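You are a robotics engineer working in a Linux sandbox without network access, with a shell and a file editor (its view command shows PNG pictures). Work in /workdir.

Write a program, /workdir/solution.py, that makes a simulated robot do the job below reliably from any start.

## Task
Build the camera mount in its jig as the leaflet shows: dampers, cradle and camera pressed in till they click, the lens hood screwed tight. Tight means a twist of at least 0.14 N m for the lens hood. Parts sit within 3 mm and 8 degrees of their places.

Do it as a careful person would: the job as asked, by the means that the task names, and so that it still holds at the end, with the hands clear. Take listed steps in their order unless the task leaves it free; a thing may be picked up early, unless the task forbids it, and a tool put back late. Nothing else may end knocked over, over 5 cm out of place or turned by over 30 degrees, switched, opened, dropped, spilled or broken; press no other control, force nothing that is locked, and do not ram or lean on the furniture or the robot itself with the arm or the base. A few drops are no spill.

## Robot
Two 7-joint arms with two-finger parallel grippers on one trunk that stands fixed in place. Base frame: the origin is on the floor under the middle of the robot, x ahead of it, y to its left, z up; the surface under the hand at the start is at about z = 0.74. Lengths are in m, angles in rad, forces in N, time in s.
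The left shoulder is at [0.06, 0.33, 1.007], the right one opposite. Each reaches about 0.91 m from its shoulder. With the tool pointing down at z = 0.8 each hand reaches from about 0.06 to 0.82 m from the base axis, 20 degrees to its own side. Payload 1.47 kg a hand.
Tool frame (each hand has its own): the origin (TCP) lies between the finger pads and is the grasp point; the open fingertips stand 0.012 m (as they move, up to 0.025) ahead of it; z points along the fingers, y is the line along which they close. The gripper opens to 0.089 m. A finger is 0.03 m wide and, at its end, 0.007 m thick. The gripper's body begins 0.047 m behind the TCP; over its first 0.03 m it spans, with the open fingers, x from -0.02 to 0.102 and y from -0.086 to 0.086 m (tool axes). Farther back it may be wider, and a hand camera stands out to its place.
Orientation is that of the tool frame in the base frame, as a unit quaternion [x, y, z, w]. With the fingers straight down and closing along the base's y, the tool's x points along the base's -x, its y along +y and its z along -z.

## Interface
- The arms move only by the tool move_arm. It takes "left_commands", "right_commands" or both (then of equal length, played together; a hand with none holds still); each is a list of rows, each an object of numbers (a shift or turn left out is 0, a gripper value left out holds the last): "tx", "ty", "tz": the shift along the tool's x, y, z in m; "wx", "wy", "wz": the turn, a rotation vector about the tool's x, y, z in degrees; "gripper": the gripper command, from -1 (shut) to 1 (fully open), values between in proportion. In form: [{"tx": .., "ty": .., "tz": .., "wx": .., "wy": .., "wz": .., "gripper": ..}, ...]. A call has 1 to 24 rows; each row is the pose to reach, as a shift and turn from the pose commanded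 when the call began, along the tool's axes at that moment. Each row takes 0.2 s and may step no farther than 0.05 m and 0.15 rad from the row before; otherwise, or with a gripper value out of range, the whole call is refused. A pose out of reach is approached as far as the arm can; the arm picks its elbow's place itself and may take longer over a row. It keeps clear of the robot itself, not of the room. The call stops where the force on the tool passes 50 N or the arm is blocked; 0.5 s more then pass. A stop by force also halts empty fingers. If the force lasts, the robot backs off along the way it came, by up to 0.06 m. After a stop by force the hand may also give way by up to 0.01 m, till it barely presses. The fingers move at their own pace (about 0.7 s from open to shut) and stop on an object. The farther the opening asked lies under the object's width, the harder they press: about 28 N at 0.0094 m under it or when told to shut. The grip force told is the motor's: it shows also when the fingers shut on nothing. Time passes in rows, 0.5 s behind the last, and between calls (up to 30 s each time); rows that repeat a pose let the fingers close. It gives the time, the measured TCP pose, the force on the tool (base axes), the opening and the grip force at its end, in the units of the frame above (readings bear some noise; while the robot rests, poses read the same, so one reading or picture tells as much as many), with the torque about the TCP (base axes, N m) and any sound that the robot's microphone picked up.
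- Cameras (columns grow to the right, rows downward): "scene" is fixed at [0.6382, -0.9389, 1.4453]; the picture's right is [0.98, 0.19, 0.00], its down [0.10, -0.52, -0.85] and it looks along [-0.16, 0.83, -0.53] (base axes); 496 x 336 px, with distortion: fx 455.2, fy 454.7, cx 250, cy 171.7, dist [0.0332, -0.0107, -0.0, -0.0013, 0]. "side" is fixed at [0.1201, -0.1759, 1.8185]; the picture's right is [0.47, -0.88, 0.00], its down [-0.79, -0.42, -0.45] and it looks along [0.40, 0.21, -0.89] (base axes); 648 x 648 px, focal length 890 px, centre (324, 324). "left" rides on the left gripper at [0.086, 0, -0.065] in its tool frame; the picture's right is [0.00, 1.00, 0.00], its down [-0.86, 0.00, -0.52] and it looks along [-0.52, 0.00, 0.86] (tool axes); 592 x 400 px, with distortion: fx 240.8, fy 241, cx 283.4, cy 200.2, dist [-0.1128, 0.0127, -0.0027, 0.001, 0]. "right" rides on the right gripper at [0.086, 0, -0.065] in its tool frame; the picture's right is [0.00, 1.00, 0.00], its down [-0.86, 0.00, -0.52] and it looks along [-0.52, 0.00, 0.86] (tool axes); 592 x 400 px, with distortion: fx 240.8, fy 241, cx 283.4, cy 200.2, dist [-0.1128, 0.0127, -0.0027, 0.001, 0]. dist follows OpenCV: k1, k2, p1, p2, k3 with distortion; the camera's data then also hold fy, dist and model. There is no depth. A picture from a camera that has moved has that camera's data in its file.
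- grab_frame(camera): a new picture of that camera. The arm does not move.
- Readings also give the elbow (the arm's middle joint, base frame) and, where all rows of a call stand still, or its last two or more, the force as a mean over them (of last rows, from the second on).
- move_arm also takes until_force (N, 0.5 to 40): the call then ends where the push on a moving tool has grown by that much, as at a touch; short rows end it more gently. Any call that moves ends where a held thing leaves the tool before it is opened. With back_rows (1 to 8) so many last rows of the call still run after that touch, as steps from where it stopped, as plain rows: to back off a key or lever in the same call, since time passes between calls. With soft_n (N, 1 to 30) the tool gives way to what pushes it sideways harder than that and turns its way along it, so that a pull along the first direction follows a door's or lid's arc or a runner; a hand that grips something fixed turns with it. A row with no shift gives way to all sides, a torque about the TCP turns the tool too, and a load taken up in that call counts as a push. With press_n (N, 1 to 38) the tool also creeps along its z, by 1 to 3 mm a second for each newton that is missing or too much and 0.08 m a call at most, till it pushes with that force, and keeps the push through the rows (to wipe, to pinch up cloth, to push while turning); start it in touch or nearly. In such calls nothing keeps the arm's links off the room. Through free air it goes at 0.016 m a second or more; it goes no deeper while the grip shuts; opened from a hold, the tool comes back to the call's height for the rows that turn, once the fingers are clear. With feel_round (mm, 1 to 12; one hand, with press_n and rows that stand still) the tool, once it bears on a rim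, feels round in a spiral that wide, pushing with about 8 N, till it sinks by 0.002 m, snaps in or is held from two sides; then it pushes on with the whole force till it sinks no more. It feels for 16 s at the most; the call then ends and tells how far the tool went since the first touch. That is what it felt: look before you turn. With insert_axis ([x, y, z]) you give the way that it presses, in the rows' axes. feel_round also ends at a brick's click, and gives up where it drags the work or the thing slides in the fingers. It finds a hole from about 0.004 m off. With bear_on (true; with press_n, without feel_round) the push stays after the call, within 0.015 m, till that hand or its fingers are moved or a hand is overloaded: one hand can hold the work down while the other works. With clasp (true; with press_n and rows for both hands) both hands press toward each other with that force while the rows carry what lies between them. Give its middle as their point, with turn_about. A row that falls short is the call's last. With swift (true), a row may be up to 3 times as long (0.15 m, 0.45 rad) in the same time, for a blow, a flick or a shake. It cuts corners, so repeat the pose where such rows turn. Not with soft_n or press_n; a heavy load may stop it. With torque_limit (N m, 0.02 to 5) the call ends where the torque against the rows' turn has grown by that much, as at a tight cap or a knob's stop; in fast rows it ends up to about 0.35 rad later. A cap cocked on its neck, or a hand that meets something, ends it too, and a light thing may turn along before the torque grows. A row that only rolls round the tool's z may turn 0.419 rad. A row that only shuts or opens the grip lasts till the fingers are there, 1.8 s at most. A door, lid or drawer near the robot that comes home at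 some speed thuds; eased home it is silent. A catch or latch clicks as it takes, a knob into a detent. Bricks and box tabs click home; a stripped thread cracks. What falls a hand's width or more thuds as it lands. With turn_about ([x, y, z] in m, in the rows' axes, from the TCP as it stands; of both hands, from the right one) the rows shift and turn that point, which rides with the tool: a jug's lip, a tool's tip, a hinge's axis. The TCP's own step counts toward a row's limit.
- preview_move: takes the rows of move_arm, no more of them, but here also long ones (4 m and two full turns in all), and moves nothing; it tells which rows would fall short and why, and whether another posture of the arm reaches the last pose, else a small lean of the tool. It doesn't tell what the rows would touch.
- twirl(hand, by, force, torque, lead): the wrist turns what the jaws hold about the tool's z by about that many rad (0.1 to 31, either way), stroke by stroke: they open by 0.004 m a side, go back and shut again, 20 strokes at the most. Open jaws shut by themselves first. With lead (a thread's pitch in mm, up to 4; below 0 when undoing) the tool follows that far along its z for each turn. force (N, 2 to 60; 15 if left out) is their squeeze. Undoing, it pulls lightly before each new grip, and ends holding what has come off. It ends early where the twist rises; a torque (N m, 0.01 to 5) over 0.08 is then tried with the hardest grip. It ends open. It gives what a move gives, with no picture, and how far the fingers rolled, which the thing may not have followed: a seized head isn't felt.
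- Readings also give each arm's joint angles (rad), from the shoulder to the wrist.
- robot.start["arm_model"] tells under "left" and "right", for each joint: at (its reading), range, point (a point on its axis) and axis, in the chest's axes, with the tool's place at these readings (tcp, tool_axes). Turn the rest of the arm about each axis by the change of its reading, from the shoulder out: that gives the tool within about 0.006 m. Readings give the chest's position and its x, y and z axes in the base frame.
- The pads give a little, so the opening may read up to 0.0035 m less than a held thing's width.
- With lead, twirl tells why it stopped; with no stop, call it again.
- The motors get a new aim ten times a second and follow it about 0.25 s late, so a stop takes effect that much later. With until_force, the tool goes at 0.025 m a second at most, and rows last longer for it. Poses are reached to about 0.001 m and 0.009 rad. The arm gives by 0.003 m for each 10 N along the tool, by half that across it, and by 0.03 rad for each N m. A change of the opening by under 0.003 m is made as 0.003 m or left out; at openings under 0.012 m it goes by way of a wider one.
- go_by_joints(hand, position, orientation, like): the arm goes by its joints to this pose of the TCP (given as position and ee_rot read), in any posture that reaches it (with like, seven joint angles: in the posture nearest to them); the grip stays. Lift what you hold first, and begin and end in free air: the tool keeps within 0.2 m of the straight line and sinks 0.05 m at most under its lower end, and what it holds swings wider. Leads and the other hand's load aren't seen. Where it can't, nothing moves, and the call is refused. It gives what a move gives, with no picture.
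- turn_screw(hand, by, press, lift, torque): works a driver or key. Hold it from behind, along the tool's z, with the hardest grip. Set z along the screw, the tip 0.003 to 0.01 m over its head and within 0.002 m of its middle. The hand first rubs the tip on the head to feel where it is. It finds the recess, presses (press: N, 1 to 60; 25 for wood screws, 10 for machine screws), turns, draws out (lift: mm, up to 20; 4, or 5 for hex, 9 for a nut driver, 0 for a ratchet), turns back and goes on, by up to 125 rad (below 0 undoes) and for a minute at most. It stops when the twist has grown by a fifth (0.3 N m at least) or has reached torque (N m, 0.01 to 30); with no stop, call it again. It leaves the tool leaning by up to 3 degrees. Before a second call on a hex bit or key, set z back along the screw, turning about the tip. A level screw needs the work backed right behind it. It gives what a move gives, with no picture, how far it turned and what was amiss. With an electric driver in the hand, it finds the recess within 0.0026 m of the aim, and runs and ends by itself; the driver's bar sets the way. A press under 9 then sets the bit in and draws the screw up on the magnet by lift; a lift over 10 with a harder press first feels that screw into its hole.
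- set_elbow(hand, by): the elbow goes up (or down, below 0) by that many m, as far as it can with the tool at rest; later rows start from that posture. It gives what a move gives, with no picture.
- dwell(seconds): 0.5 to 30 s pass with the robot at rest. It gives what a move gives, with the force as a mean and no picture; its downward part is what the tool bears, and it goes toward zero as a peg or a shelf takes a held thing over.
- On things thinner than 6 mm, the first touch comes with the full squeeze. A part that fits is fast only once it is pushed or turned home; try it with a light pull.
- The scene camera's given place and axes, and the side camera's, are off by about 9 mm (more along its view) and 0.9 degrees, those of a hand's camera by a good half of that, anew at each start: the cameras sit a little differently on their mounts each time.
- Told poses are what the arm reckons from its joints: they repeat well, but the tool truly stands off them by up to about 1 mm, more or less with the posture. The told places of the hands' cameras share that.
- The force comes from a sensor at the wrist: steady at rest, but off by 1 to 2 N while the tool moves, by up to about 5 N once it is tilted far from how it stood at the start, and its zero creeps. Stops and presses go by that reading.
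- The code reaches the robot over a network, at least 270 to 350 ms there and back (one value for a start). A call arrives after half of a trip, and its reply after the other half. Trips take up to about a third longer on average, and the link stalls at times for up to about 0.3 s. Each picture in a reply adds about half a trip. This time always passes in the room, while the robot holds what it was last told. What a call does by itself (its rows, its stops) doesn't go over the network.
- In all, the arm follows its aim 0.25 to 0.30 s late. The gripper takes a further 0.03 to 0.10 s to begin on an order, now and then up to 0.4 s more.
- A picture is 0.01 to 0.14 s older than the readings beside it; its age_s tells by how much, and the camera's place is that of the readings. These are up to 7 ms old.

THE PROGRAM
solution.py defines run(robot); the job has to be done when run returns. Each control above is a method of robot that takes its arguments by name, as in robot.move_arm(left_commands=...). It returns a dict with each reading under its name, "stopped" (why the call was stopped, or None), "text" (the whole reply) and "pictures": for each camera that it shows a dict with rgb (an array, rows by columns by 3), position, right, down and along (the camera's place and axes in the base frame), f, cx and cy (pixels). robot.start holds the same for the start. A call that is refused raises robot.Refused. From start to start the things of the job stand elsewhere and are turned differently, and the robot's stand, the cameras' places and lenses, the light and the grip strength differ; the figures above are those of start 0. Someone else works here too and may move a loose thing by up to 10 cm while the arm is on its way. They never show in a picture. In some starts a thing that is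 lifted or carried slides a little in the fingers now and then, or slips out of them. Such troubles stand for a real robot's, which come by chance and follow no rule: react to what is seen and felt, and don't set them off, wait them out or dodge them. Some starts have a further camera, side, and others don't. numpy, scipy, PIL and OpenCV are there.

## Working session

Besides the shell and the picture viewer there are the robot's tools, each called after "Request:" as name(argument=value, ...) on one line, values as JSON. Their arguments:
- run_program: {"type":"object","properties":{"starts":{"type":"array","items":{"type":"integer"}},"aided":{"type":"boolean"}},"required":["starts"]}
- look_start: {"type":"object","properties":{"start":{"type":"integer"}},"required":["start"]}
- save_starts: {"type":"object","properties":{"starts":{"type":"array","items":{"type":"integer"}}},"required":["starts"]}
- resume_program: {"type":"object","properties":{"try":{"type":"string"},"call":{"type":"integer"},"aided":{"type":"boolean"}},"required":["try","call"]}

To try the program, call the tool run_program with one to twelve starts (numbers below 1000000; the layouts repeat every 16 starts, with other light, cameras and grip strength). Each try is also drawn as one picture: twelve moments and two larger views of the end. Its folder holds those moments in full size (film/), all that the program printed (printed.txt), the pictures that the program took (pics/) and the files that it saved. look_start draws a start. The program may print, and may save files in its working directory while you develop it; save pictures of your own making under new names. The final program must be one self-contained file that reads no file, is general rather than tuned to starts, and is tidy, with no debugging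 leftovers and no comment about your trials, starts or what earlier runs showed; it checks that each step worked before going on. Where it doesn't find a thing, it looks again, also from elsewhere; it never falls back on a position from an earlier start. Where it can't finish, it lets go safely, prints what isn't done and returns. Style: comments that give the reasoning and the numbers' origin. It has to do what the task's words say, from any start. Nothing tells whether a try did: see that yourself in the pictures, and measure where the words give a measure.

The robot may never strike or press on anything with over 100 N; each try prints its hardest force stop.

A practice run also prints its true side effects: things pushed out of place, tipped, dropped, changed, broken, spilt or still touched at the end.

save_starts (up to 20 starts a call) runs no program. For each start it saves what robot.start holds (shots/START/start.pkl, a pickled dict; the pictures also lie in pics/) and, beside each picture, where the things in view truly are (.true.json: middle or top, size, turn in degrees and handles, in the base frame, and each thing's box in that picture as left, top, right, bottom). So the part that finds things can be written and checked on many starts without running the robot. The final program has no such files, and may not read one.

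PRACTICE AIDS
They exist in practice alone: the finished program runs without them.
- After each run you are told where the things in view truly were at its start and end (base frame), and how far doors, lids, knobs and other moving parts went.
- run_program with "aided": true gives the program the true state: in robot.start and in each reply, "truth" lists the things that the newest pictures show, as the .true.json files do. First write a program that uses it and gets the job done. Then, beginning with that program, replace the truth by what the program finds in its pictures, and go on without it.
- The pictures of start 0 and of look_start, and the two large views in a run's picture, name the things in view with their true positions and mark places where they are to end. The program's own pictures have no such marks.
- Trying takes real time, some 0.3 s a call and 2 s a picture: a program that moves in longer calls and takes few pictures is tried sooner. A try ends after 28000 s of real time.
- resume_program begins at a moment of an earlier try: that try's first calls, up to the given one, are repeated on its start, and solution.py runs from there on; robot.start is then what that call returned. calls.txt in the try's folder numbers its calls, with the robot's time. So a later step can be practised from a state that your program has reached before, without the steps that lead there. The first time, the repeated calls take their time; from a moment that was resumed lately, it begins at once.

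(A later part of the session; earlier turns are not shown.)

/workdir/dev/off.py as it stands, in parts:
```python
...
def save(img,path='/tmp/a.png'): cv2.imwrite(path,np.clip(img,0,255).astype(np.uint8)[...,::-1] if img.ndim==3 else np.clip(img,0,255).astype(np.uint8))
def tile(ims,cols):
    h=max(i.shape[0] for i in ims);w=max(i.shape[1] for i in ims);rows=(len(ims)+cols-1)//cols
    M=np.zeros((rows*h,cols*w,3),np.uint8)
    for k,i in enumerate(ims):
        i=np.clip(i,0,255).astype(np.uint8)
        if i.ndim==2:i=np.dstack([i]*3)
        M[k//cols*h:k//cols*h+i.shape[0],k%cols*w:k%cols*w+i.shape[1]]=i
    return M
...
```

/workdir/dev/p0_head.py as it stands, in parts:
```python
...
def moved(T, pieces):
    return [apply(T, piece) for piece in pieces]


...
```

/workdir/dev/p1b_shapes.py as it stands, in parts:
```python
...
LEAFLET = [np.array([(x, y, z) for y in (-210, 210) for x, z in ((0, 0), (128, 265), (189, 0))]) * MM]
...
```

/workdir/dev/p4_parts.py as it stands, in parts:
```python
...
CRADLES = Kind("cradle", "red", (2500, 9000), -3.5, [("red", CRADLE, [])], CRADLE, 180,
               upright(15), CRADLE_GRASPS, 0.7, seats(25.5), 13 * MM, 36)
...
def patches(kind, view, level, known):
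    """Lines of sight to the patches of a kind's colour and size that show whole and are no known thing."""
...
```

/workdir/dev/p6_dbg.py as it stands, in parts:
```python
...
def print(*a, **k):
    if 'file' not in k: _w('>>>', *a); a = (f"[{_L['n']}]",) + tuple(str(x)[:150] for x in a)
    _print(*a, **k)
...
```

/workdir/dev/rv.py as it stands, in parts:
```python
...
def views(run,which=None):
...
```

```bash
cd /workdir; sed -n 1,290p dev/p5_job.py
```

```text
# ---------------------------------------------------------------- getting about

CLEAR = 62 * MM                         # over the table; the tallest loose thing, the camera, has 52 mm


@dataclass(eq=False)
class Hold:
    """An arm's grasp on a part at `place`: in the base frame while planning, in the tool frame once held."""
    arm: Arm
    kind: Kind
    grasp: Grasp
    place: np.ndarray
    cost: float = 0.0
    seat: np.ndarray = None

    @property
    def tool(self):
        return self.place @ self.grasp.tool


def cheapest(holds):
    return min(filter(None, holds), key=lambda hold: hold.cost, default=None)


def way_out(T):
    """The steepest direction in which the pads slide along a part's sides."""
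    return unit(UP - T[:3, 1] * T[2, 1])


def flat_distance(a, b):
    return np.linalg.norm(a[:2] - b[:2])


class Bench:
    """The arms at the table: what is known to stand there, and how they get about and look."""

    def __init__(self, robot):
        self.arms = {name: Arm(robot, name) for name in SIDE}
        self.table = Table()
        self.leaflet = self.plate = None
        self.measured_by = None         # the arm in whose reckoning the plate's pose is; they differ by 1 mm
        self.fitted = []                # (kind, seat) of the parts that are in
        self.leads = {kind: [] for kind in KINDS}       # where loose parts were seen
        self.setbacks = 0

    def built(self):
        """The fitted parts' pieces, in the plate's frame."""
        return [piece for kind, seat in self.fitted for piece in moved(seat, kind.solid)]

    def known(self):
        return moved(self.leaflet, LEAFLET) + moved(self.plate, JIG + self.built())

    def update_table(self, leaflet_error=4):
        self.table.set_solids(moved(self.leaflet, leaflet_steps(leaflet_error)) + moved(self.plate, JIG + self.built()))

    # -- travel

    def body(self, arm):
        """Points all over a hand and its load, in the tool frame."""
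        points = hand_skin(round(arm.gap / MM))
        if arm.load:
            points = np.vstack([points, apply(arm.load.place, skin(arm.load.kind.solid, 4 * MM))])
        return points

    def passable(self, arm, stops, body):
        """Whether straight legs between the stops stay in reach and keep as much room as the ends have."""
        needed = max(2, min(self.table.room(apply(T, body)) for T in (stops[0], stops[-1])))
        roll = arm.joints[6]
        for A, B in zip(stops, stops[1:]):
            q, turn = arm.posture(B), arm.turn_between(A, roll, B)
            n = 4 * int(1 + max(np.linalg.norm(B[:3, 3] - A[:3, 3]) / 0.06, abs(turn) / 30))
            path = [between(A, B, turn, i / n) for i in range(1, n)]
            if (q is None or any(self.table.room(apply(T, body)) < min(needed, 9) for T in path)
                    or any(arm.posture(T) is None for T in path[3::4])):
                return False
            roll = q[6]
        return True

    def travel(self, arm, goal):
        """Up, over and down to a pose; higher or nearer to the robot where the straight way isn't free."""
        body = self.body(arm)

        def raised(T, height=CLEAR, back=0.0):
            rise = max(0, self.table.level + height - apply(T, body)[:, 2].min())
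            return shifted(T, [-np.clip(T[0, 3] - 0.42, 0, back), 0, rise])

        start = arm.tool
        for height, back in itertools.product((CLEAR, 0.09, 0.13, 0.18, 0.3), (0, 0.05, 0.12, 0.25)):
            stops = [raised(start), raised(start, height, back), raised(goal, height, back), raised(goal)]
            if self.passable(arm, stops, body):
                break
        else:
            raise Setback(f"the {arm.name} hand has no free way")
        for last, stop in zip([start] + stops, stops + [goal]):
            if not np.allclose(last, stop, atol=0.3 * MM):
                arm.line(stop)

    def park(self, arm):
        """Out to its own side, high over the table, with the elbow up again."""
        if not arm.parked:
            goal = pose((0.42, arm.side * 0.66, 1.08), attitude(180 + arm.side * 40))
            if arm.tool[2, 3] < self.table.level + 0.2 or arm.tool[0, 3] > 0.6:
                self.travel(arm, goal)
            arm.by_joints(goal)
            arm.parked = True

    def use(self, arm):
        self.park(self.arms[OTHER[arm.name]])
        return arm

    # -- looking

    def can_look(self, arm, T, target):
        points = apply(T, self.body(arm))
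        sight = np.linspace(target, (T @ arm.mount)[:3, 3], 30)[6:]
        return (points[:, 2].min() > self.table.level + CLEAR - 5 * MM and self.table.room(points) >= 12
                and self.table.room(sight) > 0 and arm.posture(T) is not None)

    def look_from(self, arm, poses):
        views = []
        for T in poses:
            self.travel(self.use(arm), T)
            views.append(arm.look())
        return views

    def peek(self, target, arms=None):
        """Two close pictures of a spot, 0.12 m apart and as steep as can be; other ones after each setback."""
        turns = np.roll((0, -30, 30, -60, 60), -self.setbacks).tolist() + [-90, 90, -130, 130]
        for arm in arms or sorted(self.arms.values(), key=lambda arm: flat_distance(arm.shoulder, target)):
            for (pitch, distance, above), turn in itertools.product(
                    ((12, 0.18, 12), (25, 0.18, 12), (35, 0.18, 16), (15, 0.23, 12), (40, 0.24, 20)), turns):
                yaw = 180 + arm.bearing(pose(target)) + turn
                poses = [arm.viewpoint(target, yaw, pitch, distance, above, aside) for aside in (-0.06, 0.06)]
                if all(self.can_look(arm, T, target) for T in poses):
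                    if arm.gap < 0.08:
                        self.travel(self.use(arm), poses[0])
                        arm.grip(FULL_GAP)              # open fingers hide the least
                    return self.look_from(arm, poses)
        return []

    def survey(self):
        """Three pictures with each hand from 0.43 m up, well over the leaflet; other ones after each setback."""
        views, shift = [], wrap(self.setbacks, 3) * 0.04
        for arm in self.arms.values():
            self.use(arm).grip(FULL_GAP)
            views += self.look_from(arm, [arm.viewpoint(np.array([x + shift / 2, arm.side * y + shift, 0.74]),
                                                        180 + 300 * shift, pitch, 0.43, 0)
                                          for x, y, pitch in ((0.55, 0.3, 30), (0.42, 0.18, 20), (0.58, 0.06, 34))])
        return views

    def sighted(self, kind, views):
        """Where views show loose parts of a kind: on the table and not within the jig or what is built."""
        points = sightings(kind, views, self.table.level, moved(self.leaflet, LEAFLET))
        return [point for point in points if (GRID[0, 0] < point[:2]).all() and (point[:2] < GRID[-1, -1]).all()
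                and (point[2] - self.table.level) / MM > self.table.solid[tuple(cell_of(point))] + 2.5]

    def take_stock(self, views):
        self.leads = {kind: self.sighted(kind, views) for kind in KINDS}
        self.table.note(views[:6], self.known())

    def calibrate(self, arm, plate):
        """Fit the camera's place on the hand to five pictures from all round the plate; returns its pose too."""
        target, poses = plate[:3, 3], []
        for turn, first in ((-125, (0, 0.22, 18)), (-70, (20, 0.18, 7)), (0, (30, 0.2, 7)),
                            (60, (-5, 0.2, 12)), (125, (15, 0.19, 2))):
            options = (arm.viewpoint(target, 180 + arm.bearing(plate) + arm.side * turn * share, *how)
                       for share in (1, 0.8, 0.6)
                       for how in (first, (-15, 0.2, 18), (10, 0.2, 7), (20, 0.2, 7), (30, 0.21, 7), (35, 0.23, 16)))
            poses += itertools.islice((T for T in options if self.can_look(arm, T, target)), 1)
        views, share = self.look_from(arm, poses), 0
        for reach in (16, 6) if len(views) > 2 else ():
            plate, share = fit([("dark", PLATE, CLAMPS)], views, plate, (10, 10, 10, 0.01, 0.01, 5),
                               reach=reach, calibrate=True)
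        if share < 0.6:
            arm.mount = arm.told_mount
            raise Setback(f"the {arm.name} camera could not be calibrated on the plate")
        return plate, views

    def get_bearings(self):
        """Find the leaflet and the plate, calibrate both cameras, and note where all else lies."""
        views = self.survey()
        leaflet, match = find_rectangle(views, "pale", self.table.level, [], (0, 0.04, 0.21), (-0.02, 0.04, 0.235),
                                        range(-45, 46, 3))
        self.leaflet = fit([("pale", LEAFLET, [])], views, leaflet, (15, 15, 0.01, 0.01, 0.01, 4), reach=12)[0]
        self.plate, plate_match = find_rectangle(views, "dark", self.table.level + PLATE_HEIGHT,
                                                 moved(self.leaflet, LEAFLET), (-0.061, 0.061, 0.039),
                                                 (-0.069, 0.069, 0.047), range(0, 180, 5))
        if min(match, plate_match) < 0.35:              # a true match reads 0.6 or more
            raise Setback("the leaflet or the plate was not found")
        self.update_table(leaflet_error=18)             # till the cameras are calibrated
        heights = []
        for arm in reversed(self.arms.values()):
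            self.plate, close = self.calibrate(arm, self.plate)
            heights.append(self.plate[2, 3])
            views += close
        self.table.level = np.mean(heights) - PLATE_HEIGHT
        self.leaflet[2, 3] = self.table.level
        self.leaflet = fit([("pale", LEAFLET, [])], views[:6], self.leaflet, (15, 15, 0.01, 0.01, 0.01, 4), reach=8)[0]
        self.update_table()
        self.take_stock(views)
        self.measured_by = arm

    def find(self, kind):
        """The pose of a loose part of that kind, with the things round it entered in the table."""
        leads, followed = self.leads[kind], 0
        while leads:
            lead = leads.pop(0)
            views = self.peek(lead)
            if not views:
                continue
            points = sorted(self.sighted(kind, views), key=lambda point: flat_distance(point, lead))
            for point in [point for point in points[:1] if flat_distance(point, lead) < 0.03] + [lead]:
                P = measure(kind, views, point, self.table.level)
                if P is not None and not any(np.linalg.norm(P[:3, 3] - (self.plate @ seat)[:3, 3]) < 0.01
                                             for _, seat in self.fitted):
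                    self.table.note(views, self.known(), P[:3, 3], moved(P, kind.solid))
                    leads.append(P[:3, 3])              # at the back: after a setback, another comes first
                    return P
            if followed < 3:                            # it may have been moved
                leads[:0] = [point for point in points if flat_distance(point, lead) >= 0.03
                             and all(flat_distance(point, other) > 0.02 for other in leads)][:1]
                followed += 1
        self.take_stock(self.survey())
        raise Setback(f"no loose {kind.name} was where it had been seen")

    def remeasure(self, views, spread):
        """Fit the plate's pose anew to what the next part has to meet; it has 1 mm of play in the jig."""
        top = self.fitted[-1][0] if self.fitted else DAMPERS
        layers = [(name, moved(seat, pieces), moved(seat, hiding))
                  for kind, seat in self.fitted if kind is top and len(self.fitted) >= len(DAMPERS.seats)
                  for name, pieces, hiding in kind.layers]
        if top is DAMPERS:
            layers.append(("dark", PLATE, CLAMPS + self.built()))
        plate, share = fit(layers, views, self.plate, (spread, spread, spread / 3, 0.01, 0.01, spread), reach=5)
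        if share > 0.35:
            self.plate, self.measured_by = plate, views[0].arm
            self.update_table()
        return share > 0.35

    def inspect(self, arm):
        """See that the parts fitted last are in their seats, and measure the assembly anew."""
        views = self.peek(self.plate[:3, 3] + UP * (self.fitted[-1][1][2, 3] if self.fitted else 0) / 2, [arm])
        if not views:
            raise Setback("there is no view of the jig")
        for index in [i for i, (kind, _) in enumerate(self.fitted) if kind is self.fitted[-1][0]]:
            kind, seat = self.fitted[index]
            S = self.plate @ seat
            P, share = fit(kind.layers, views, S, (2, 2, 2, 3, 3, 3), reach=5)
            if share < 0.6 * kind.sure or np.linalg.norm(P[:3, 3] - S[:3, 3]) > 4 * MM or angle(P[:3, 2], UP) > 7:
                del self.fitted[index]
                self.leads[kind].insert(0, S[:3, 3])
                self.update_table()
                raise Setback(f"the {kind.name} is not in its seat")
        if not self.remeasure(views, 1.5):
            raise Setback("the assembly could not be measured")


# ---------------------------------------------------------------- the job

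class Job(Bench):
    """Choosing grasps, and handling the parts."""

    def __init__(self, robot):
        super().__init__(robot)
        self.tight = False

    # -- planning

    def open_seats(self, kind):
        return [seat for seat in kind.seats if not any(seat is taken for _, taken in self.fitted)]

    def hold(self, arm, kind, grasp, P):
        """The easiest of the ways, alike for the part, in which an arm can have a grasp on it at P."""
        hand, options = hand_skin(round(grasp.opening / MM)), []
        for turn in kind.turns:
            T = P @ turn @ grasp.tool
            if angle(T[:3, 2], -UP) < 48 and arm.stretch(T) < 0.725:
                room = min(self.table.room(apply(shifted(T, rise * way_out(T)), hand)) for rise in (0, 0.02))
                if room:
                    cost = grasp.cost + arm.strain(T) + 20 / room + 12 * abs(T[2, 1])
                    options.append(Hold(arm, kind, grasp, P @ turn, cost))
        return next((hold for hold in sorted(options, key=lambda hold: hold.cost)
                     if all(arm.posture(shifted(hold.tool, rise * UP)) is not None for rise in (0, CLEAR))), None)

    def hold_at_seat(self, arm, kind, grasp):
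        holds = []
        for seat in self.open_seats(kind):
            hold = self.hold(arm, kind, grasp, self.plate @ seat)
```

```bash
cd /workdir; sed -n 290,580p dev/p5_job.py; cat dev/p6_dbg.py
```

```text
            hold = self.hold(arm, kind, grasp, self.plate @ seat)
            if hold:
                hold.seat = seat
                holds.append(hold)
        return cheapest(holds)

    def plan(self, kind, P, endings):
        """The best pick of a part at P from which it can be fitted, by that hand or after a hand-over."""
        picks = []
        for arm, grasp in itertools.product(self.arms.values(), kind.grasps):
            ending = endings.get((arm, grasp))
            if grasp.use == "pass":
                ending = endings[self.arms[OTHER[arm.name]], kind.grasps[0]]
            pick = ending and self.hold(arm, kind, grasp, P)
            if pick:
                pick.cost += ending.cost
                picks.append(pick)
        return cheapest(picks)

    def resting_place(self, arm, kind, grasp, endings=None):
        """A hold that sets the part down in the open; with `endings`, so that it can be fitted from there."""
        size = max(np.linalg.norm(piece, axis=1).max() for piece in kind.solid)
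        spots = [spot for spot in self.table.free_spots(size + 0.025) if spot[0] > 0.41]   # not at the table's edge
        for spot in sorted(spots, key=lambda spot: flat_distance(spot, np.array([0.5, 0])))[:60:3]:
            holds = [self.hold(arm, kind, grasp, pose(np.r_[spot, self.table.level - lowest(kind, pose(rotation=R))], R))
                     for R in kind.rests[::1 if kind is DAMPERS else 2]]
            for hold in sorted(filter(None, holds), key=lambda hold: hold.cost)[:3]:
                if endings is None or self.plan(kind, hold.place, endings):
                    return hold
        return None

    # -- handling

    def sight(self, arm, kind, P, spread):
        """Correct a resting part's pose by one picture."""
        P, share = fit(kind.layers, [arm.look()], P, (spread, spread, 0.3, 0.01, 0.01, spread), reach=3 + 2 * spread)
        if share < 0.7 * kind.sure:
            raise Setback(f"the {kind.name} is not where it was")
        return P

    def close_in(self, hold):
        """Bring the open fingers round a part, with a look from above and one from there."""
        arm, kind, grasp = hold.arm, hold.kind, hold.grasp
        top = max(self.table.level + CLEAR, max(piece[:, 2].max() for piece in moved(hold.place, kind.solid)) + 0.012)
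        out = way_out(hold.tool) * (top - apply(hold.tool, hand_skin(round(grasp.opening / MM)))[:, 2].min())
        self.travel(self.use(arm), shifted(hold.tool, out + UP * 0.005))
        arm.grip(grasp.opening)
        hold.place = self.sight(arm, kind, hold.place, 3)
        arm.settle(shifted(hold.tool, out))
        if arm.feel(-out, 2.5 * MM):
            raise Setback(f"the fingers met something on the way to the {kind.name}")
        hold.place = self.sight(arm, kind, hold.place, 1)
        arm.settle(hold.tool)

    def seize(self, arm, kind, grasp):
        arm.grip(0)
        if abs(arm.gap - grasp.gap) > 2.5 * MM:
            raise Setback(f"the fingers missed the {kind.name}")
        arm.load = Hold(arm, kind, grasp, inv(grasp.tool))

    def pick(self, hold):
        self.close_in(hold)
        self.seize(hold.arm, hold.kind, hold.grasp)
        self.leads[hold.kind] = [lead for lead in self.leads[hold.kind] if flat_distance(lead, hold.place[:3, 3]) > 0.012]

    def let_go(self, arm):
        opening, arm.load = arm.load.grasp.opening, None
        arm.grip(opening)

    def see_load(self, arm):
        """Measure the part in the fingers, where it may have slid; returns the picture."""
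        load, view = arm.load, arm.look()
        if abs(arm.gap - load.grasp.gap) > 3 * MM:
            raise Setback(f"the {load.kind.name} has slipped")
        # Over the dark assembly the camera's body is told by its lightness.  The pads leave a part
        # free to slide and turn in their plane only, and mostly it has not.
        layers = [("light" if name == "pale" else name, *rest) for name, *rest in load.kind.layers]
        for slide, turn, reach in ((0.4, 0.5, 4), (3, 8, 14)):
            P, share = fit(layers, [view], view.tool @ load.place, (slide, 0.1, slide, 0.1, turn, 0.1),
                           view.tool[:3, :3], reach)
            if share > 0.9 * load.kind.sure:
                break
        if share < 0.6 * load.kind.sure:
            raise Setback(f"the {load.kind.name} is not seen in the fingers")
        load.place = inv(view.tool) @ P
        view.fingers += moved(P, load.kind.solid)
        return view

    def set_down(self, hold):
        arm = hold.arm
        self.travel(arm, shifted(hold.place @ inv(arm.load.place), UP * CLEAR))
        arm.line(shifted(hold.place @ inv(arm.load.place), UP * 0.025))
        arm.feel(-UP * 0.03, 1.4 * MM)
        self.let_go(arm)
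        self.leads[hold.kind].insert(0, hold.place[:3, 3])

    def hand_over(self, giver):
        """Pass a damper, held by its ball, to the other hand, which takes it by the stem.

        The hands lean 45 degrees toward each other; the taker has its camera below, out of the giver's way.
        """
        taker, grasp = self.arms[OTHER[giver.name]], DAMPERS.grasps[0]
        hand = hand_skin(round(grasp.opening / MM))
        for x, height, heading in itertools.product((0.46, 0.5, 0.42), (0.11, 0.14), (0, 15, -15, 30, -30)):
            taking = pose((x, 0, self.table.level + height), attitude(-taker.side * 90 + heading, -45))
            D = taking @ inv(grasp.tool)
            giving = max((D @ turn @ inv(giver.load.place) for turn in DAMPERS.turns),
                         key=lambda T: T[:3, 2] @ taking[:3, 0])
            stations = [taking @ pose((0, y, z)) for y, z in ((0, -0.14), (-0.04, -0.05), (0.04, -0.05), (0, 0))]
            if all(arm.posture(T) is not None and self.table.room(apply(T, hand)) >= 9
                   for arm, T in [(giver, giving), (giver, giving @ pose((0, 0, -0.1)))] + [(taker, T) for T in stations]):
                break
        else:
            raise Setback("the hands have no place to meet")
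        self.travel(giver, giving)
        taker.grip(grasp.opening)
        self.travel(taker, stations[0])
        try:
            D = giver.tool @ inv(giving) @ D
            views = []
            for T in stations[1:3]:
                taker.line(T, 0.02)
                views.append(taker.look())
                views[-1].fingers += moved(giver.tool, fingers(giver.gap)[:2])
            D, share = fit(DAMPERS.layers, views, D, (3, 3, 3, 6, 6, 0.01), D[:3, :3], reach=10)
            if share < 0.6 * DAMPERS.sure:
                raise Setback("the damper is not seen in the fingers")
            taker.line(D @ grasp.tool @ pose((0, 0, -0.02)), 0.02)
            if taker.feel(taker.tool[:3, 2] * 0.02):
                raise Setback("the hands touched")
            taker.settle(D @ grasp.tool)
            self.seize(taker, DAMPERS, grasp)
        except Setback:
            taker.grip(grasp.opening)
            taker.line(taker.tool @ pose((0, 0, -0.14)), 0.02)
            self.park(taker)
            raise
        self.let_go(giver)
        giver.line(giver.tool @ pose((0, 0, -0.1)), 0.02)
        self.park(giver)
        return taker

    def press(self, arm, unloaded, goal_height, limit):
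        """Push the load down till it clicks or the force reaches the limit, then take the push off.

        Returns whether it clicked and how far over its goal it stood.  In its lead-in a part
        stops 1 to 3 mm short; if it bears 7 N more than 5 mm short, it is on the rim.  The
        arm gives like a spring (1.3 N/mm) and slides outward as it does, so each step leans
        0.3 toward the shoulder, and it yields 0.25 mm to each newton felt from the side.
        """
        start, heard, sent = arm.tool[:3, 3], len(arm.sounds), np.zeros(3)
        inward = unit((arm.shoulder - start) * [1, 1, 0])
        for _ in range(25):
            push, short = arm.force - unloaded, (arm.tool @ arm.load.place)[2, 3] - goal_height
            clicked = any("snap" in sound for sound in arm.sounds[heard:])
            if clicked or push[2] > (min(limit, 7) if short > 5 * MM else limit):
                break
            step = (0.3 * inward * (push[2] > 1) - UP) * 3 * MM + 0.25 * MM * push * [1, 1, 0]
            sent += step
            if arm.nudge(step):
                raise Setback(f"the {arm.name} arm was {arm.reply['stopped']}")
        arm.nudge(0.95 * (arm.tool[:3, 3] - start - sent), 4 * MM)
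        return clicked, short

    def insert(self, arm):
        """Put the load in a free seat."""
        load, kind = arm.load, arm.load.kind
        hold = self.hold_at_seat(arm, kind, load.grasp)
        if hold is None:
            raise Setback(f"no seat for the {kind.name} is in reach")
        seat, height = inv(self.plate) @ hold.place, hold.place[2, 3]

        def over_rim(by):
            return shifted(self.plate @ seat @ inv(load.place), UP * (kind.lead_in + by))

        self.travel(arm, over_rim(0.03))
        for _ in range(3):
            self.remeasure([self.see_load(arm)], 0.5)
            arm.line(over_rim(0.005), 0.012)
            self.remeasure([self.see_load(arm)], 0.5)
            arm.settle(over_rim(0.005))
            unloaded = arm.force
            arm.feel(-UP * (kind.lead_in + 0.007), 1.3 * MM)
            clicked, short = self.press(arm, unloaded, height, kind.push)
            if short > 5 * MM and not clicked:
                heard = len(arm.sounds)
                arm.rows([np.eye(4)] * 3, press_n=10, feel_round=3.5, insert_axis=(arm.tool[:3, :3].T @ -UP).tolist())
                clicked = any("snap" in sound for sound in arm.sounds[heard:])
                clicked = clicked or self.press(arm, unloaded, height, kind.push)[0]
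            if clicked or kind is HOODS:
                break
            arm.line(shifted(arm.tool, UP * 0.03), 0.012)
        else:
            raise Setback(f"the {kind.name} did not click")
        self.let_go(arm)
        self.fitted.append((kind, hold.seat))
        self.update_table()
        self.inspect(arm)

    def mount(self, kind):
        """Fit one part; one that can't be fitted from where it lies is first set down in the open."""
        P = self.find(kind)
        endings = {(arm, grasp): self.hold_at_seat(arm, kind, grasp)
                   for arm in self.arms.values() for grasp in kind.grasps if grasp.use == "fit"}
        pick = self.plan(kind, P, endings)
        if pick:
            fitter = self.arms[OTHER[pick.arm.name]] if pick.grasp.use == "pass" else pick.arm
            if fitter is not self.measured_by:
                self.inspect(fitter)
            self.pick(pick)
            self.insert(self.hand_over(pick.arm) if pick.grasp.use == "pass" else pick.arm)
            return
        picks = [self.hold(arm, kind, grasp, P) for arm in self.arms.values() for grasp in kind.grasps]
        for pick in sorted(filter(None, picks), key=lambda pick: pick.cost)[:4]:
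            place = self.resting_place(pick.arm, kind, pick.grasp, endings)
            if place:
                self.pick(pick)
                self.set_down(place)
                return
        raise Setback(f"no hand can get at the {kind.name}")

    def screw(self):
        """Screw the hood down its thread (0.8 mm a turn, 3 turns) and measure the twist that it then holds."""
        seat = HOODS.seats[0]
        hold = cheapest(self.hold(arm, HOODS, HOODS.grasps[0], self.plate @ seat) for arm in self.arms.values())
        if hold is None:
            raise Setback("no hand can stand upright over the hood")
        arm = hold.arm
        if arm is not self.measured_by:
            self.inspect(arm)
        self.close_in(hold)
        for _ in range(3):
            stopped = arm.call("twirl", hand=arm.name, by=20, force=15, torque=0.18, lead=0.8)
            if stopped:
                break
        self.seize(arm, HOODS, hold.grasp)
        unloaded, turned = arm.read("torque")[2], 0
        while not self.tight and turned < 15:
            arm.rows([pose(rotation=about("z", 0.6))] * 3)      # 0.07 N m more each time, on a tight hood
            turned += 0.6
            self.tight = abs(arm.read("torque")[2] - unloaded) > 0.185
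        arm.rows([pose(rotation=about("z", -1.5))] * 3)
        self.let_go(arm)
        if not self.tight:
            raise Setback("the hood is not tight")

    def step(self):
        missing = [kind for kind in KINDS if self.open_seats(kind)]
        if self.measured_by is None:
            self.get_bearings()
        elif missing:
            self.mount(missing[0])
        else:
            self.screw()

    def free_hands(self):
        """After a setback: set down what is still held, note where a lost part fell, and open the fingers."""
        for arm in self.arms.values():
            if arm.parked:
                continue
            arm.call("dwell", seconds=0.5)
            load = arm.load
            if load and arm.gap > 3 * MM:
                self.set_down(self.resting_place(arm, load.kind, load.grasp))
            elif load:
                self.leads[load.kind].insert(0, np.r_[arm.tool[:2, 3], self.table.level + 0.015])
                self.let_go(arm)
            elif arm.read("grip_force") > 5:
                arm.grip(arm.gap + 0.014)


def run(robot):
    job = Job(robot)
    while not job.tight and job.setbacks < 6:
        try:
            job.step()
        except (Setback, robot.Refused) as trouble:
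            print("Setback:", trouble)
            job.setbacks += 1
            job.free_hands()
    for arm in job.arms.values():
        job.park(arm)
    print("Done." if job.tight else "Not done.")


# ================================================================ DEV ONLY: logging by wrapping
import pickle, sys, time, traceback
np.set_printoptions(suppress=True, precision=1, linewidth=200)
_L = dict(views=[], truth=[], job=None, f=open("trace.txt", "w"), n=0, t=0)
def _w(*a): print(f"[{_L['n']:4d} {_L['t']:6.1f}]", *a, file=_L['f'], flush=True)
_TN = {"damper": "rubber damper", "cradle": "camera cradle", "camera": "mapping camera", "lens hood": "lens hood", "plate": "hanger plate"}
def _err(name, P):
    T = [t for t in _L['truth'] or [] if t['name'] == _TN[name]]
    s = f"{name} at {np.round(P[:3,3]*1e3,1)} tilt {angle(P[:3,2],UP):.1f}"
    if not T: return s
    t = min(T, key=lambda t: np.linalg.norm(np.array(t['centre']) - P[:3, 3]))
    e = (P[:3, 3] - t['centre'] - (UP * .002 if name == 'plate' else 0)) * 1e3
    y = wrap(np.degrees(np.arctan2(P[1, 0], P[0, 0])) - t['yaw'], 180)
    return s + f" ERR {e} truetilt {t['tilt']}" + (f" yaw {y:.1f}" if name in ('cradle', 'camera', 'plate') else '')
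def _wrap(cls, name, after=None, before=None):
    old = getattr(cls, name)
    def new(self, *a, **k):
        if before: before(self, *a, **k)
        r = old(self, *a, **k)
        if after: after(self, r, *a, **k)
        return r
    setattr(cls, name, new)
def _called(self, r, control, **k):
    _L['n'] += 1; _L['t'] = self.reply['time_s']
    who = '<'.join(f.name for f in traceback.extract_stack()[-3::-1] if f.name not in ('new', 'rows', 'run', '<module>', '_run', 'step', '_run_code', '_run_module_as_main'))[:46]
    ex = {k: v for k, v in self.reply.items() if k in ('heard', 'fingers rolled', 'strokes') or 'short' in k}
    _w(f"   . {self.name[0]} {who} p{np.round(self.tool[:3,3]*1e3,1)} F{self.force} Tz{self.read('torque')[2]} g{self.gap*1e3:.1f} q3 {self.joints[2]:.2f} q7 {self.joints[6]:.2f}", ex or '', ('STOP ' + r[:110]) if r else '')
_wrap(Arm, 'call', _called)
def _look(self):
    r = self.robot.grab_frame(camera=self.name); _L['n'] += 1
    pic = r["pictures"][self.name]; _L['truth'] = r.get('truth')
    tag = '<'.join(f.name for f in traceback.extract_stack()[-2::-1] if f.name not in ('new', 'run', '<module>', '_run', 'step', '_run_code', '_run_module_as_main'))[:60]
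    tool = camera_pose(pic) @ inv(self.told_mount); p = dict(pic); p['rgb'] = cv2.imencode('.png', pic['rgb'])[1]
    _L['views'].append(dict(tag=tag, cam=self.name, pic=p, tool=tool, gap=self.gap, truth=_L['truth'], mount=self.mount, plate=_L['job'].plate,
                            load=self.load and (self.load.kind.name, self.load.place)))
    _w(f"   view {len(_L['views'])-1} {tag}")
    return View(pic, self, tool)
Arm.look = _look
_fit = fit
def fit(layers, views, T, *a, **k):
    P, share = _fit(layers, views, T, *a, **k)
    who = traceback.extract_stack()[-2].name
    if who != 'measure':
        name = next((kd.name for kd in KINDS if kd.layers[0][1] is layers[0][1]), 'plate')
        _w(f"  fit {who} share {share:.2f} moved {(P[:3,3]-T[:3,3])*1e3} turn {np.degrees(rotvec(P[:3,:3]@T[:3,:3].T))}", _err(name, P) if who != 'get_bearings' else P[:3, 3] * 1e3)
    return P, share
def _h(h): return h and f"{h.arm.name} {h.kind.name} grasp {h.kind.grasps.index(h.grasp)} {h.grasp.use} cost {h.cost:.1f} roll {h.arm.roll(h.tool):.0f} lean {angle(h.tool[:3,2],-UP):.0f}"
_wrap(Bench, 'find', lambda s, P, kind: _w('FOUND', _err(kind.name, P)))
_wrap(Bench, 'take_stock', lambda s, r, v: _w('STOCK level', round(s.table.level * 1e3, 1), {k.name: [np.round(p * 1e3).tolist() for p in l] for k, l in s.leads.items()}))
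_wrap(Job, 'pick', before=lambda s, h: _w('PICK', _h(h)))
_wrap(Job, 'set_down', before=lambda s, h: _w('SETDOWN', _h(h), h.place[:3, 3] * 1e3))
_wrap(Job, 'hand_over', before=lambda s, a: _w('HANDOVER'))
_wrap(Job, 'insert', before=lambda s, a: _w('INSERT'))
_wrap(Job, 'screw', before=lambda s: _w('SCREW'))
def _depth(s, arm):
    P = arm.tool @ arm.load.place
    return min(((P[:3, 3] - (s.plate @ seat)[:3, 3]) * 1e3 for seat in arm.load.kind.seats), key=np.linalg.norm)
_wrap(Job, 'press', lambda s, r, arm, *u: _w('PRESSED', arm.load.kind.name, r[0], round(r[1]*1e3,1), _depth(s, arm)), lambda s, arm, *u: _w('CONTACT', arm.load.kind.name, _depth(s, arm)))
_print = print
def print(*a, **k):
    if 'file' not in k: _w('>>>', *a); a = (f"[{_L['n']}]",) + tuple(str(x)[:150] for x in a)
    _print(*a, **k)
_wrap(Job, '__init__', lambda s, r, robot: _L.update(job=s))
_run = run
def run(robot):
    t = time.process_time()
    try: _run(robot)
    except Exception: print(traceback.format_exc()[-900:].replace('\n', ' | ')[-150:]); _w(traceback.format_exc())
    finally:
        j = _L['job']
        pickle.dump(dict(log=_L['views'], things=[], plate=j.plate, leaflet=j.leaflet, level=j.table.level, loose=j.table.loose.astype(np.uint8)), open('log.pkl', 'wb'))
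        print(f"sim {_L['t']:.0f} s, cpu {time.process_time()-t:.0f} s, {len(_L['views'])} views")
```

```bash
cd /workdir; ls runs | tail -30; cat dev/rv.py dev/off.py dev/ed.py tr.sh dev/inhand.py; ls runs/019_start4
```

```text
012_start123
012_start140
012_start158
012_start168
012_start189
012_start35
012_start52
012_start69
012_start87
013_start189
013_start52
013_start69
013_start87
014_start0
015_start0
016_start0
017_start0
018_start0
019_start0
019_start1
019_start10
019_start11
019_start12
019_start14
019_start2
019_start3
019_start4
019_start5
019_start7
019_start8
# replay views of a run
from off import *
import sys
ALL=('p0_head','p1_arm','p1b_shapes','p2_view','p3_table','p4_parts','p5_job')
ns=load(*ALL); globals().update(ns)
np.set_printoptions(suppress=True,precision=2,linewidth=200)
def views(run,which=None):
    d=pickle.load(open(glob.glob(f'/workdir/runs/{run}*/log.pkl')[0],'rb')); arms={h:FakeArm(h) for h in('left','right')}; V={}
    for e in d['log']: arms[e['cam']].mount=e['mount']
    first=set()
    for i,e in enumerate(d['log']):
        if which is not None and i not in which and e['cam'] in first: continue
        first.add(e['cam'])
        a=arms[e['cam']]; a.tool=e['tool']; a.gap=e['gap']; p=dict(e['pic']); p['rgb']=cv2.imdecode(p['rgb'],1)
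        v=View(p,a,a.tool); v.tag=e['tag']; v.truth=e['truth']; v.raw=p['rgb']; v.plate=e['plate']; v.load=e['load']; V[i]=v
    return d,V
KN={k.name:k for k in KINDS}
# offline helpers: load the parts of the solution as one namespace
import pickle,glob,numpy as np
def load(*parts):
    ns={}
    for p in parts: exec(compile(open(f'/workdir/dev/{p}.py').read(),p,'exec'),ns)
    return ns
class FakeRobot:
    def __init__(s,n=0): s.start=pickle.load(open(f'/workdir/shots/{n}/start.pkl','rb'))
import cv2
_a=np.radians(31.13); NOM=np.array([[0,-np.cos(_a),-np.sin(_a),0.0862],[1,0,0,0],[0,-np.sin(_a),np.cos(_a),-0.0651],[0,0,0,1]])
class FakeArm:
    def __init__(s,name): s.name=name; s.mount=NOM.copy(); s.table_colour=None
def logs(pat='/workdir/runs/01[123]_start*/log.pkl'):
    return sorted(glob.glob(pat),key=lambda f:int(f.split('start')[1].split('/')[0]))
def read(f,View):
    d=pickle.load(open(f,'rb')); arms={h:FakeArm(h) for h in('left','right')}; V=[]
    for e in d['log']:
        a=arms[e['cam']]; a.tool=e['tool']; a.gap=e['gap']; p=dict(e['pic']); p['rgb']=cv2.imdecode(p['rgb'],1)
        v=View(p,a,a.tool); v.tag=e['tag']; v.truth=e['truth']; v.raw=p['rgb']; V.append(v)
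    return d['things'],arms,V
def save(img,path='/tmp/a.png'): cv2.imwrite(path,np.clip(img,0,255).astype(np.uint8)[...,::-1] if img.ndim==3 else np.clip(img,0,255).astype(np.uint8))
def tile(ims,cols):
    h=max(i.shape[0] for i in ims);w=max(i.shape[1] for i in ims);rows=(len(ims)+cols-1)//cols
    M=np.zeros((rows*h,cols*w,3),np.uint8)
    for k,i in enumerate(ims):
        i=np.clip(i,0,255).astype(np.uint8)
        if i.ndim==2:i=np.dstack([i]*3)
        M[k//cols*h:k//cols*h+i.shape[0],k%cols*w:k%cols*w+i.shape[1]]=i
    return M
class Plot:
    def __init__(s,xl,yl,title='',n=560,grid=(.2,.2)):
        s.xl,s.yl,s.n=xl,yl,n; s.im=np.full((n,n,3),255,np.uint8)
        for x in np.arange(np.ceil(xl[0]/grid[0])*grid[0],xl[1],grid[0]):
            u=int(s.uv(x,0)[0]); s.im[:,u.__index__()%n]=225; cv2.putText(s.im,f'{x:.2g}' if abs(x)>1e-9 else '0',(u,n-3),0,.3,(0,0,0))
        for y in np.arange(np.ceil(yl[0]/grid[1])*grid[1],yl[1],grid[1]):
            v=int(s.uv(0,y)[1]); s.im[v%n]=225; cv2.putText(s.im,f'{y:.2g}' if abs(y)>1e-9 else '0',(0,v),0,.3,(0,0,0))
        cv2.putText(s.im,title,(40,14),0,.45,(0,0,0))
    def uv(s,x,y): return (np.asarray(x)-s.xl[0])/(s.xl[1]-s.xl[0])*s.n,(s.yl[1]-np.asarray(y))/(s.yl[1]-s.yl[0])*s.n
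    def pts(s,x,y,c):
        u,v=s.uv(x,y); ok=(u>=0)&(u<s.n)&(v>=0)&(v<s.n); c=np.asarray(c)
        s.im[v[ok].astype(int),u[ok].astype(int)]=c[ok] if c.ndim==2 else c
def overlay(v,layers,T,scale=5,half=45,centre=None,col=(255,255,0)):
    u=np.round(v.project(T[:3,3] if centre is None else centre))
    im=cv2.resize(cv2.getRectSubPix(v.raw,(2*half+1,2*half+1),tuple(map(float,u))),None,fx=scale,fy=scale,interpolation=cv2.INTER_CUBIC)
    ap=lambda p:p@T[:3,:3].T+T[:3,3]
    for name,pieces,hiding in layers:
        P,px,n=v.outline([ap(p) for p in pieces],[ap(p) for p in hiding])
        for q in (px-u+half+0.5)*scale-0.5: cv2.circle(im,tuple(np.round(q).astype(int).tolist()),1,col,-1)
    return im
def sub(p,*pairs):
    p='/workdir/dev/'+p+'.py'; s=open(p).read()
    for a,b in pairs:
        if isinstance(a,tuple):
            i=s.index(a[0]); j=s.index(a[1],i) if a[1] else len(s); s=s[:i]+b+s[j:]
        else:
            assert a in s,(p,a); s=s.replace(a,b)
    open(p,'w').write(s)
#!/bin/bash
# tr.sh RUN FROM TO [all]
awk -v a=$2 -v b=$3 '{n=substr($0,2,4)+0} n>=a&&n<=b' runs/$1/trace.txt | { if [ "$4" = all ]; then cat; else grep -v '   \. '; fi; } | sed 's/<mount//; s/<insert//; s/look_from<//; s/STOP stopped in row/STOP/; s/^\[ *\([0-9]*\) *[0-9.]*\]/\1/; s/  */ /g; s/\[ /[/g' | cut -c1-${W:-175}
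import sys,pickle,glob,numpy as np
from rv import *
TN={"damper": "rubber damper", "cradle": "camera cradle", "camera": "mapping camera", "lens hood": "lens hood"}
thr=float(sys.argv[2]) if len(sys.argv)>2 else 0
for f in sorted(glob.glob(f'/workdir/runs/{sys.argv[1]}*/log.pkl')):
    d=pickle.load(open(f,'rb')); out=[]; prev=None
    for i,e in enumerate(d['log']):
        if e['load'] and e['truth']:
            name,place=e['load']
            if not d['log'][i-1]['load']: nominal=place
            P=e['tool']@nominal
            T=[t for t in e['truth'] if t['name']==TN[name]]
            if not T: continue
            t=min(T,key=lambda t:np.linalg.norm(t['centre']-P[:3,3]))
            err=e['tool'][:3,:3].T@(t['centre']-P[:3,3]+(UP*.0008 if name=='damper' else 0))*1e3
            if np.abs(err).max()>=thr: out.append(f"{i}{e['cam'][0]} {name[:3]} {np.round(err,1)} t{t['tilt']}/{angle(P[:3,2],UP):.0f} p{angle(nominal[:3,2],-UP):.0f}".replace('  ',' '))
    if out: print(f.split('/')[-2],'; '.join(out))
calls.txt
film
film.png
log.pkl
pics
printed.txt
solution.py
trace.txt
```

View /workdir/start0/pics/000_scene.png

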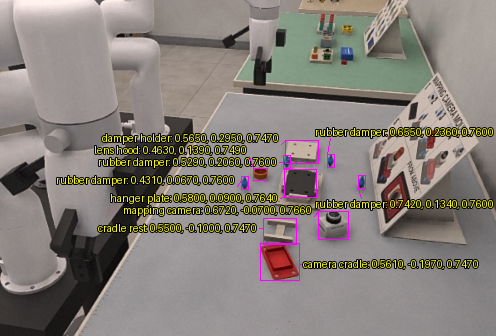

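```bash
cd /workdir; cat runs/019_start4/printed.txt; grep -n ">>>\|FOUND\|STOCK" runs/019_start4/trace.txt | cut -c1-260 | head -40; grep "view" runs/019_start4/trace.txt | sed -n 45,75p | cut -c1-100
```

```text
[162] Setback: the left arm was stopped in row 1 (left hand): the held thing left the tool; the commanded pose is now the measured one
[212] Setback: no loose cradle was where it had been seen
[229] Setback: no loose cradle was where it had been seen
[246] Setback: no loose cradle was where it had been seen
[263] Setback: no loose cradle was where it had been seen
[280] Setback: no loose cradle was where it had been seen
[282] Not done.
[282] sim 479 s, cpu 50 s, 82 views
51:[  44   91.0] STOCK level 740.5 {'damper': [[524.0, 127.0, 761.0], [440.0, 162.0, 762.0], [744.0, 300.0, 762.0], [758.0, 396.0, 763.0]], 'cradle': [], 'camera': [[730.0, 82.0, 750.0], [800.0, -187.0, 781.0]], 'lens hood': [[728.0, 82.0, 753.0]]}
56:[  48  102.7] FOUND damper at [523.7 126.2 761.3] tilt 0.0 ERR [-0.3  0.2  1.3] truetilt 0
104:[  83  156.1] FOUND damper at [439.9 161.2 761.5] tilt 0.0 ERR [-0.1 -0.8  1.5] truetilt 0
152:[ 117  207.2] FOUND damper at [743.2 300.1 761.2] tilt 0.0 ERR [0.2 0.1 1.2] truetilt 0
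202:[ 152  259.6] FOUND damper at [759.  396.8 761.1] tilt 0.0 ERR [-0.  -0.2  1.1] truetilt 0
217:[ 162  275.9] >>> Setback: the left arm was stopped in row 1 (left hand): the held thing left the tool; the commanded pose is now the measured one
226:[ 170  286.0] FOUND damper at [756.7 397.  761.4] tilt 0.0 ERR [-0.3  0.   1.4] truetilt 0
284:[ 212  352.0] STOCK level 740.5 {'damper': [], 'cradle': [], 'camera': [[799.0, -187.0, 782.0], [656.0, -263.0, 743.0]], 'lens hood': [[730.0, 80.0, 745.0]]}
285:[ 212  352.0] >>> Setback: no loose cradle was where it had been seen
303:[ 229  380.4] STOCK level 740.5 {'damper': [], 'cradle': [], 'camera': [[801.0, -187.0, 780.0]], 'lens hood': [[735.0, 86.0, 750.0]]}
304:[ 229  380.4] >>> Setback: no loose cradle was where it had been seen
322:[ 246  410.9] STOCK level 740.5 {'damper': [], 'cradle': [], 'camera': [[800.0, -187.0, 780.0], [644.0, -216.0, 776.0]], 'lens hood': [[731.0, 84.0, 754.0]]}
323:[ 246  410.9] >>> Setback: no loose cradle was where it had been seen
341:[ 263  441.9] STOCK level 740.5 {'damper': [], 'cradle': [], 'camera': [[800.0, -187.0, 780.0]], 'lens hood': [[730.0, 81.0, 746.0]]}
342:[ 263  441.9] >>> Setback: no loose cradle was where it had been seen
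360:[ 280  470.6] STOCK level 740.5 {'damper': [], 'cradle': [], 'camera': [[801.0, -187.0, 780.0], [732.0, 88.0, 748.0]], 'lens hood': [[735.0, 87.0, 749.0]]}
361:[ 280  470.6] >>> Setback: no loose cradle was where it had been seen
364:[ 282  479.1] >>> Not done.
365:[ 282  479.1] >>> sim 479 s, cpu 50 s, 82 views
[ 168  283.7]    view 44 look_from<peek<find<mount
[ 170  286.0]    view 45 look_from<peek<find<mount
[ 173  291.3]    view 46 sight<close_in<pick<mount
[ 176  297.0]    view 47 sight<close_in<pick<mount
[ 181  304.9]    view 48 see_load<insert<mount
[ 183  307.1]    view 49 see_load<insert<mount
[ 195  326.9]    view 50 look_from<peek<inspect<insert<mount
[ 197  329.2]    view 51 look_from<peek<inspect<insert<mount
[ 200  334.8]    view 52 look_from<survey<find<mount
[ 202  337.1]    view 53 look_from<survey<find<mount
[ 204  339.6]    view 54 look_from<survey<find<mount
[ 208  347.2]    view 55 look_from<survey<find<mount
[ 210  349.7]    view 56 look_from<survey<find<mount
[ 212  352.0]    view 57 look_from<survey<find<mount
[ 217  363.8]    view 58 look_from<survey<find<mount
[ 219  366.3]    view 59 look_from<survey<find<mount
[ 221  368.6]    view 60 look_from<survey<find<mount
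[ 225  375.4]    view 61 look_from<survey<find<mount
[ 227  377.7]    view 62 look_from<survey<find<mount
[ 229  380.4]    view 63 look_from<survey<find<mount
[ 234  392.5]    view 64 look_from<survey<find<mount
[ 236  395.0]    view 65 look_from<survey<find<mount
[ 238  397.5]    view 66 look_from<survey<find<mount
[ 242  406.0]    view 67 look_from<survey<find<mount
[ 244  408.3]    view 68 look_from<survey<find<mount
[ 246  410.9]    view 69 look_from<survey<find<mount
[ 251  423.9]    view 70 look_from<survey<find<mount
[ 253  426.2]    view 71 look_from<survey<find<mount
[ 255  428.9]    view 72 look_from<survey<find<mount
[ 259  437.1]    view 73 look_from<survey<find<mount
[ 261  439.6]    view 74 look_from<survey<find<mount
```

```bash
cd /workdir/dev; cat > t1.py <<'E'
from rv import *
d,V=views('019_start4',range(6))
ims=[]
for i in range(6):
    v=V[i]; ims.append(v.raw)
for i in (3,4,5):
    v=V[i]; ims.append(np.dstack([np.clip(v.maps['red'],0,1)*255,np.clip(v.maps['orange'],0,1)*255,v.hand*100]))
    print(i,v.arm.table_colour,[patches(CRADLES,v,0.74,moved(d['leaflet'],LEAFLET))], v.maps['red'].max())
save(cv2.resize(tile(ims,3),None,fx=.75,fy=.75))
E
python3 t1.py
```

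```text
3 [138.48 144.09 153.64] [[array([ 0.21,  0.1 , -0.97])]] 1.0213572
4 [138.48 144.09 153.64] [[array([ 0.33, -0.16, -0.93])]] 0.9242656
5 [138.48 144.09 153.64] [[array([ 0.19, -0.41, -0.89])]] 0.97081673
```

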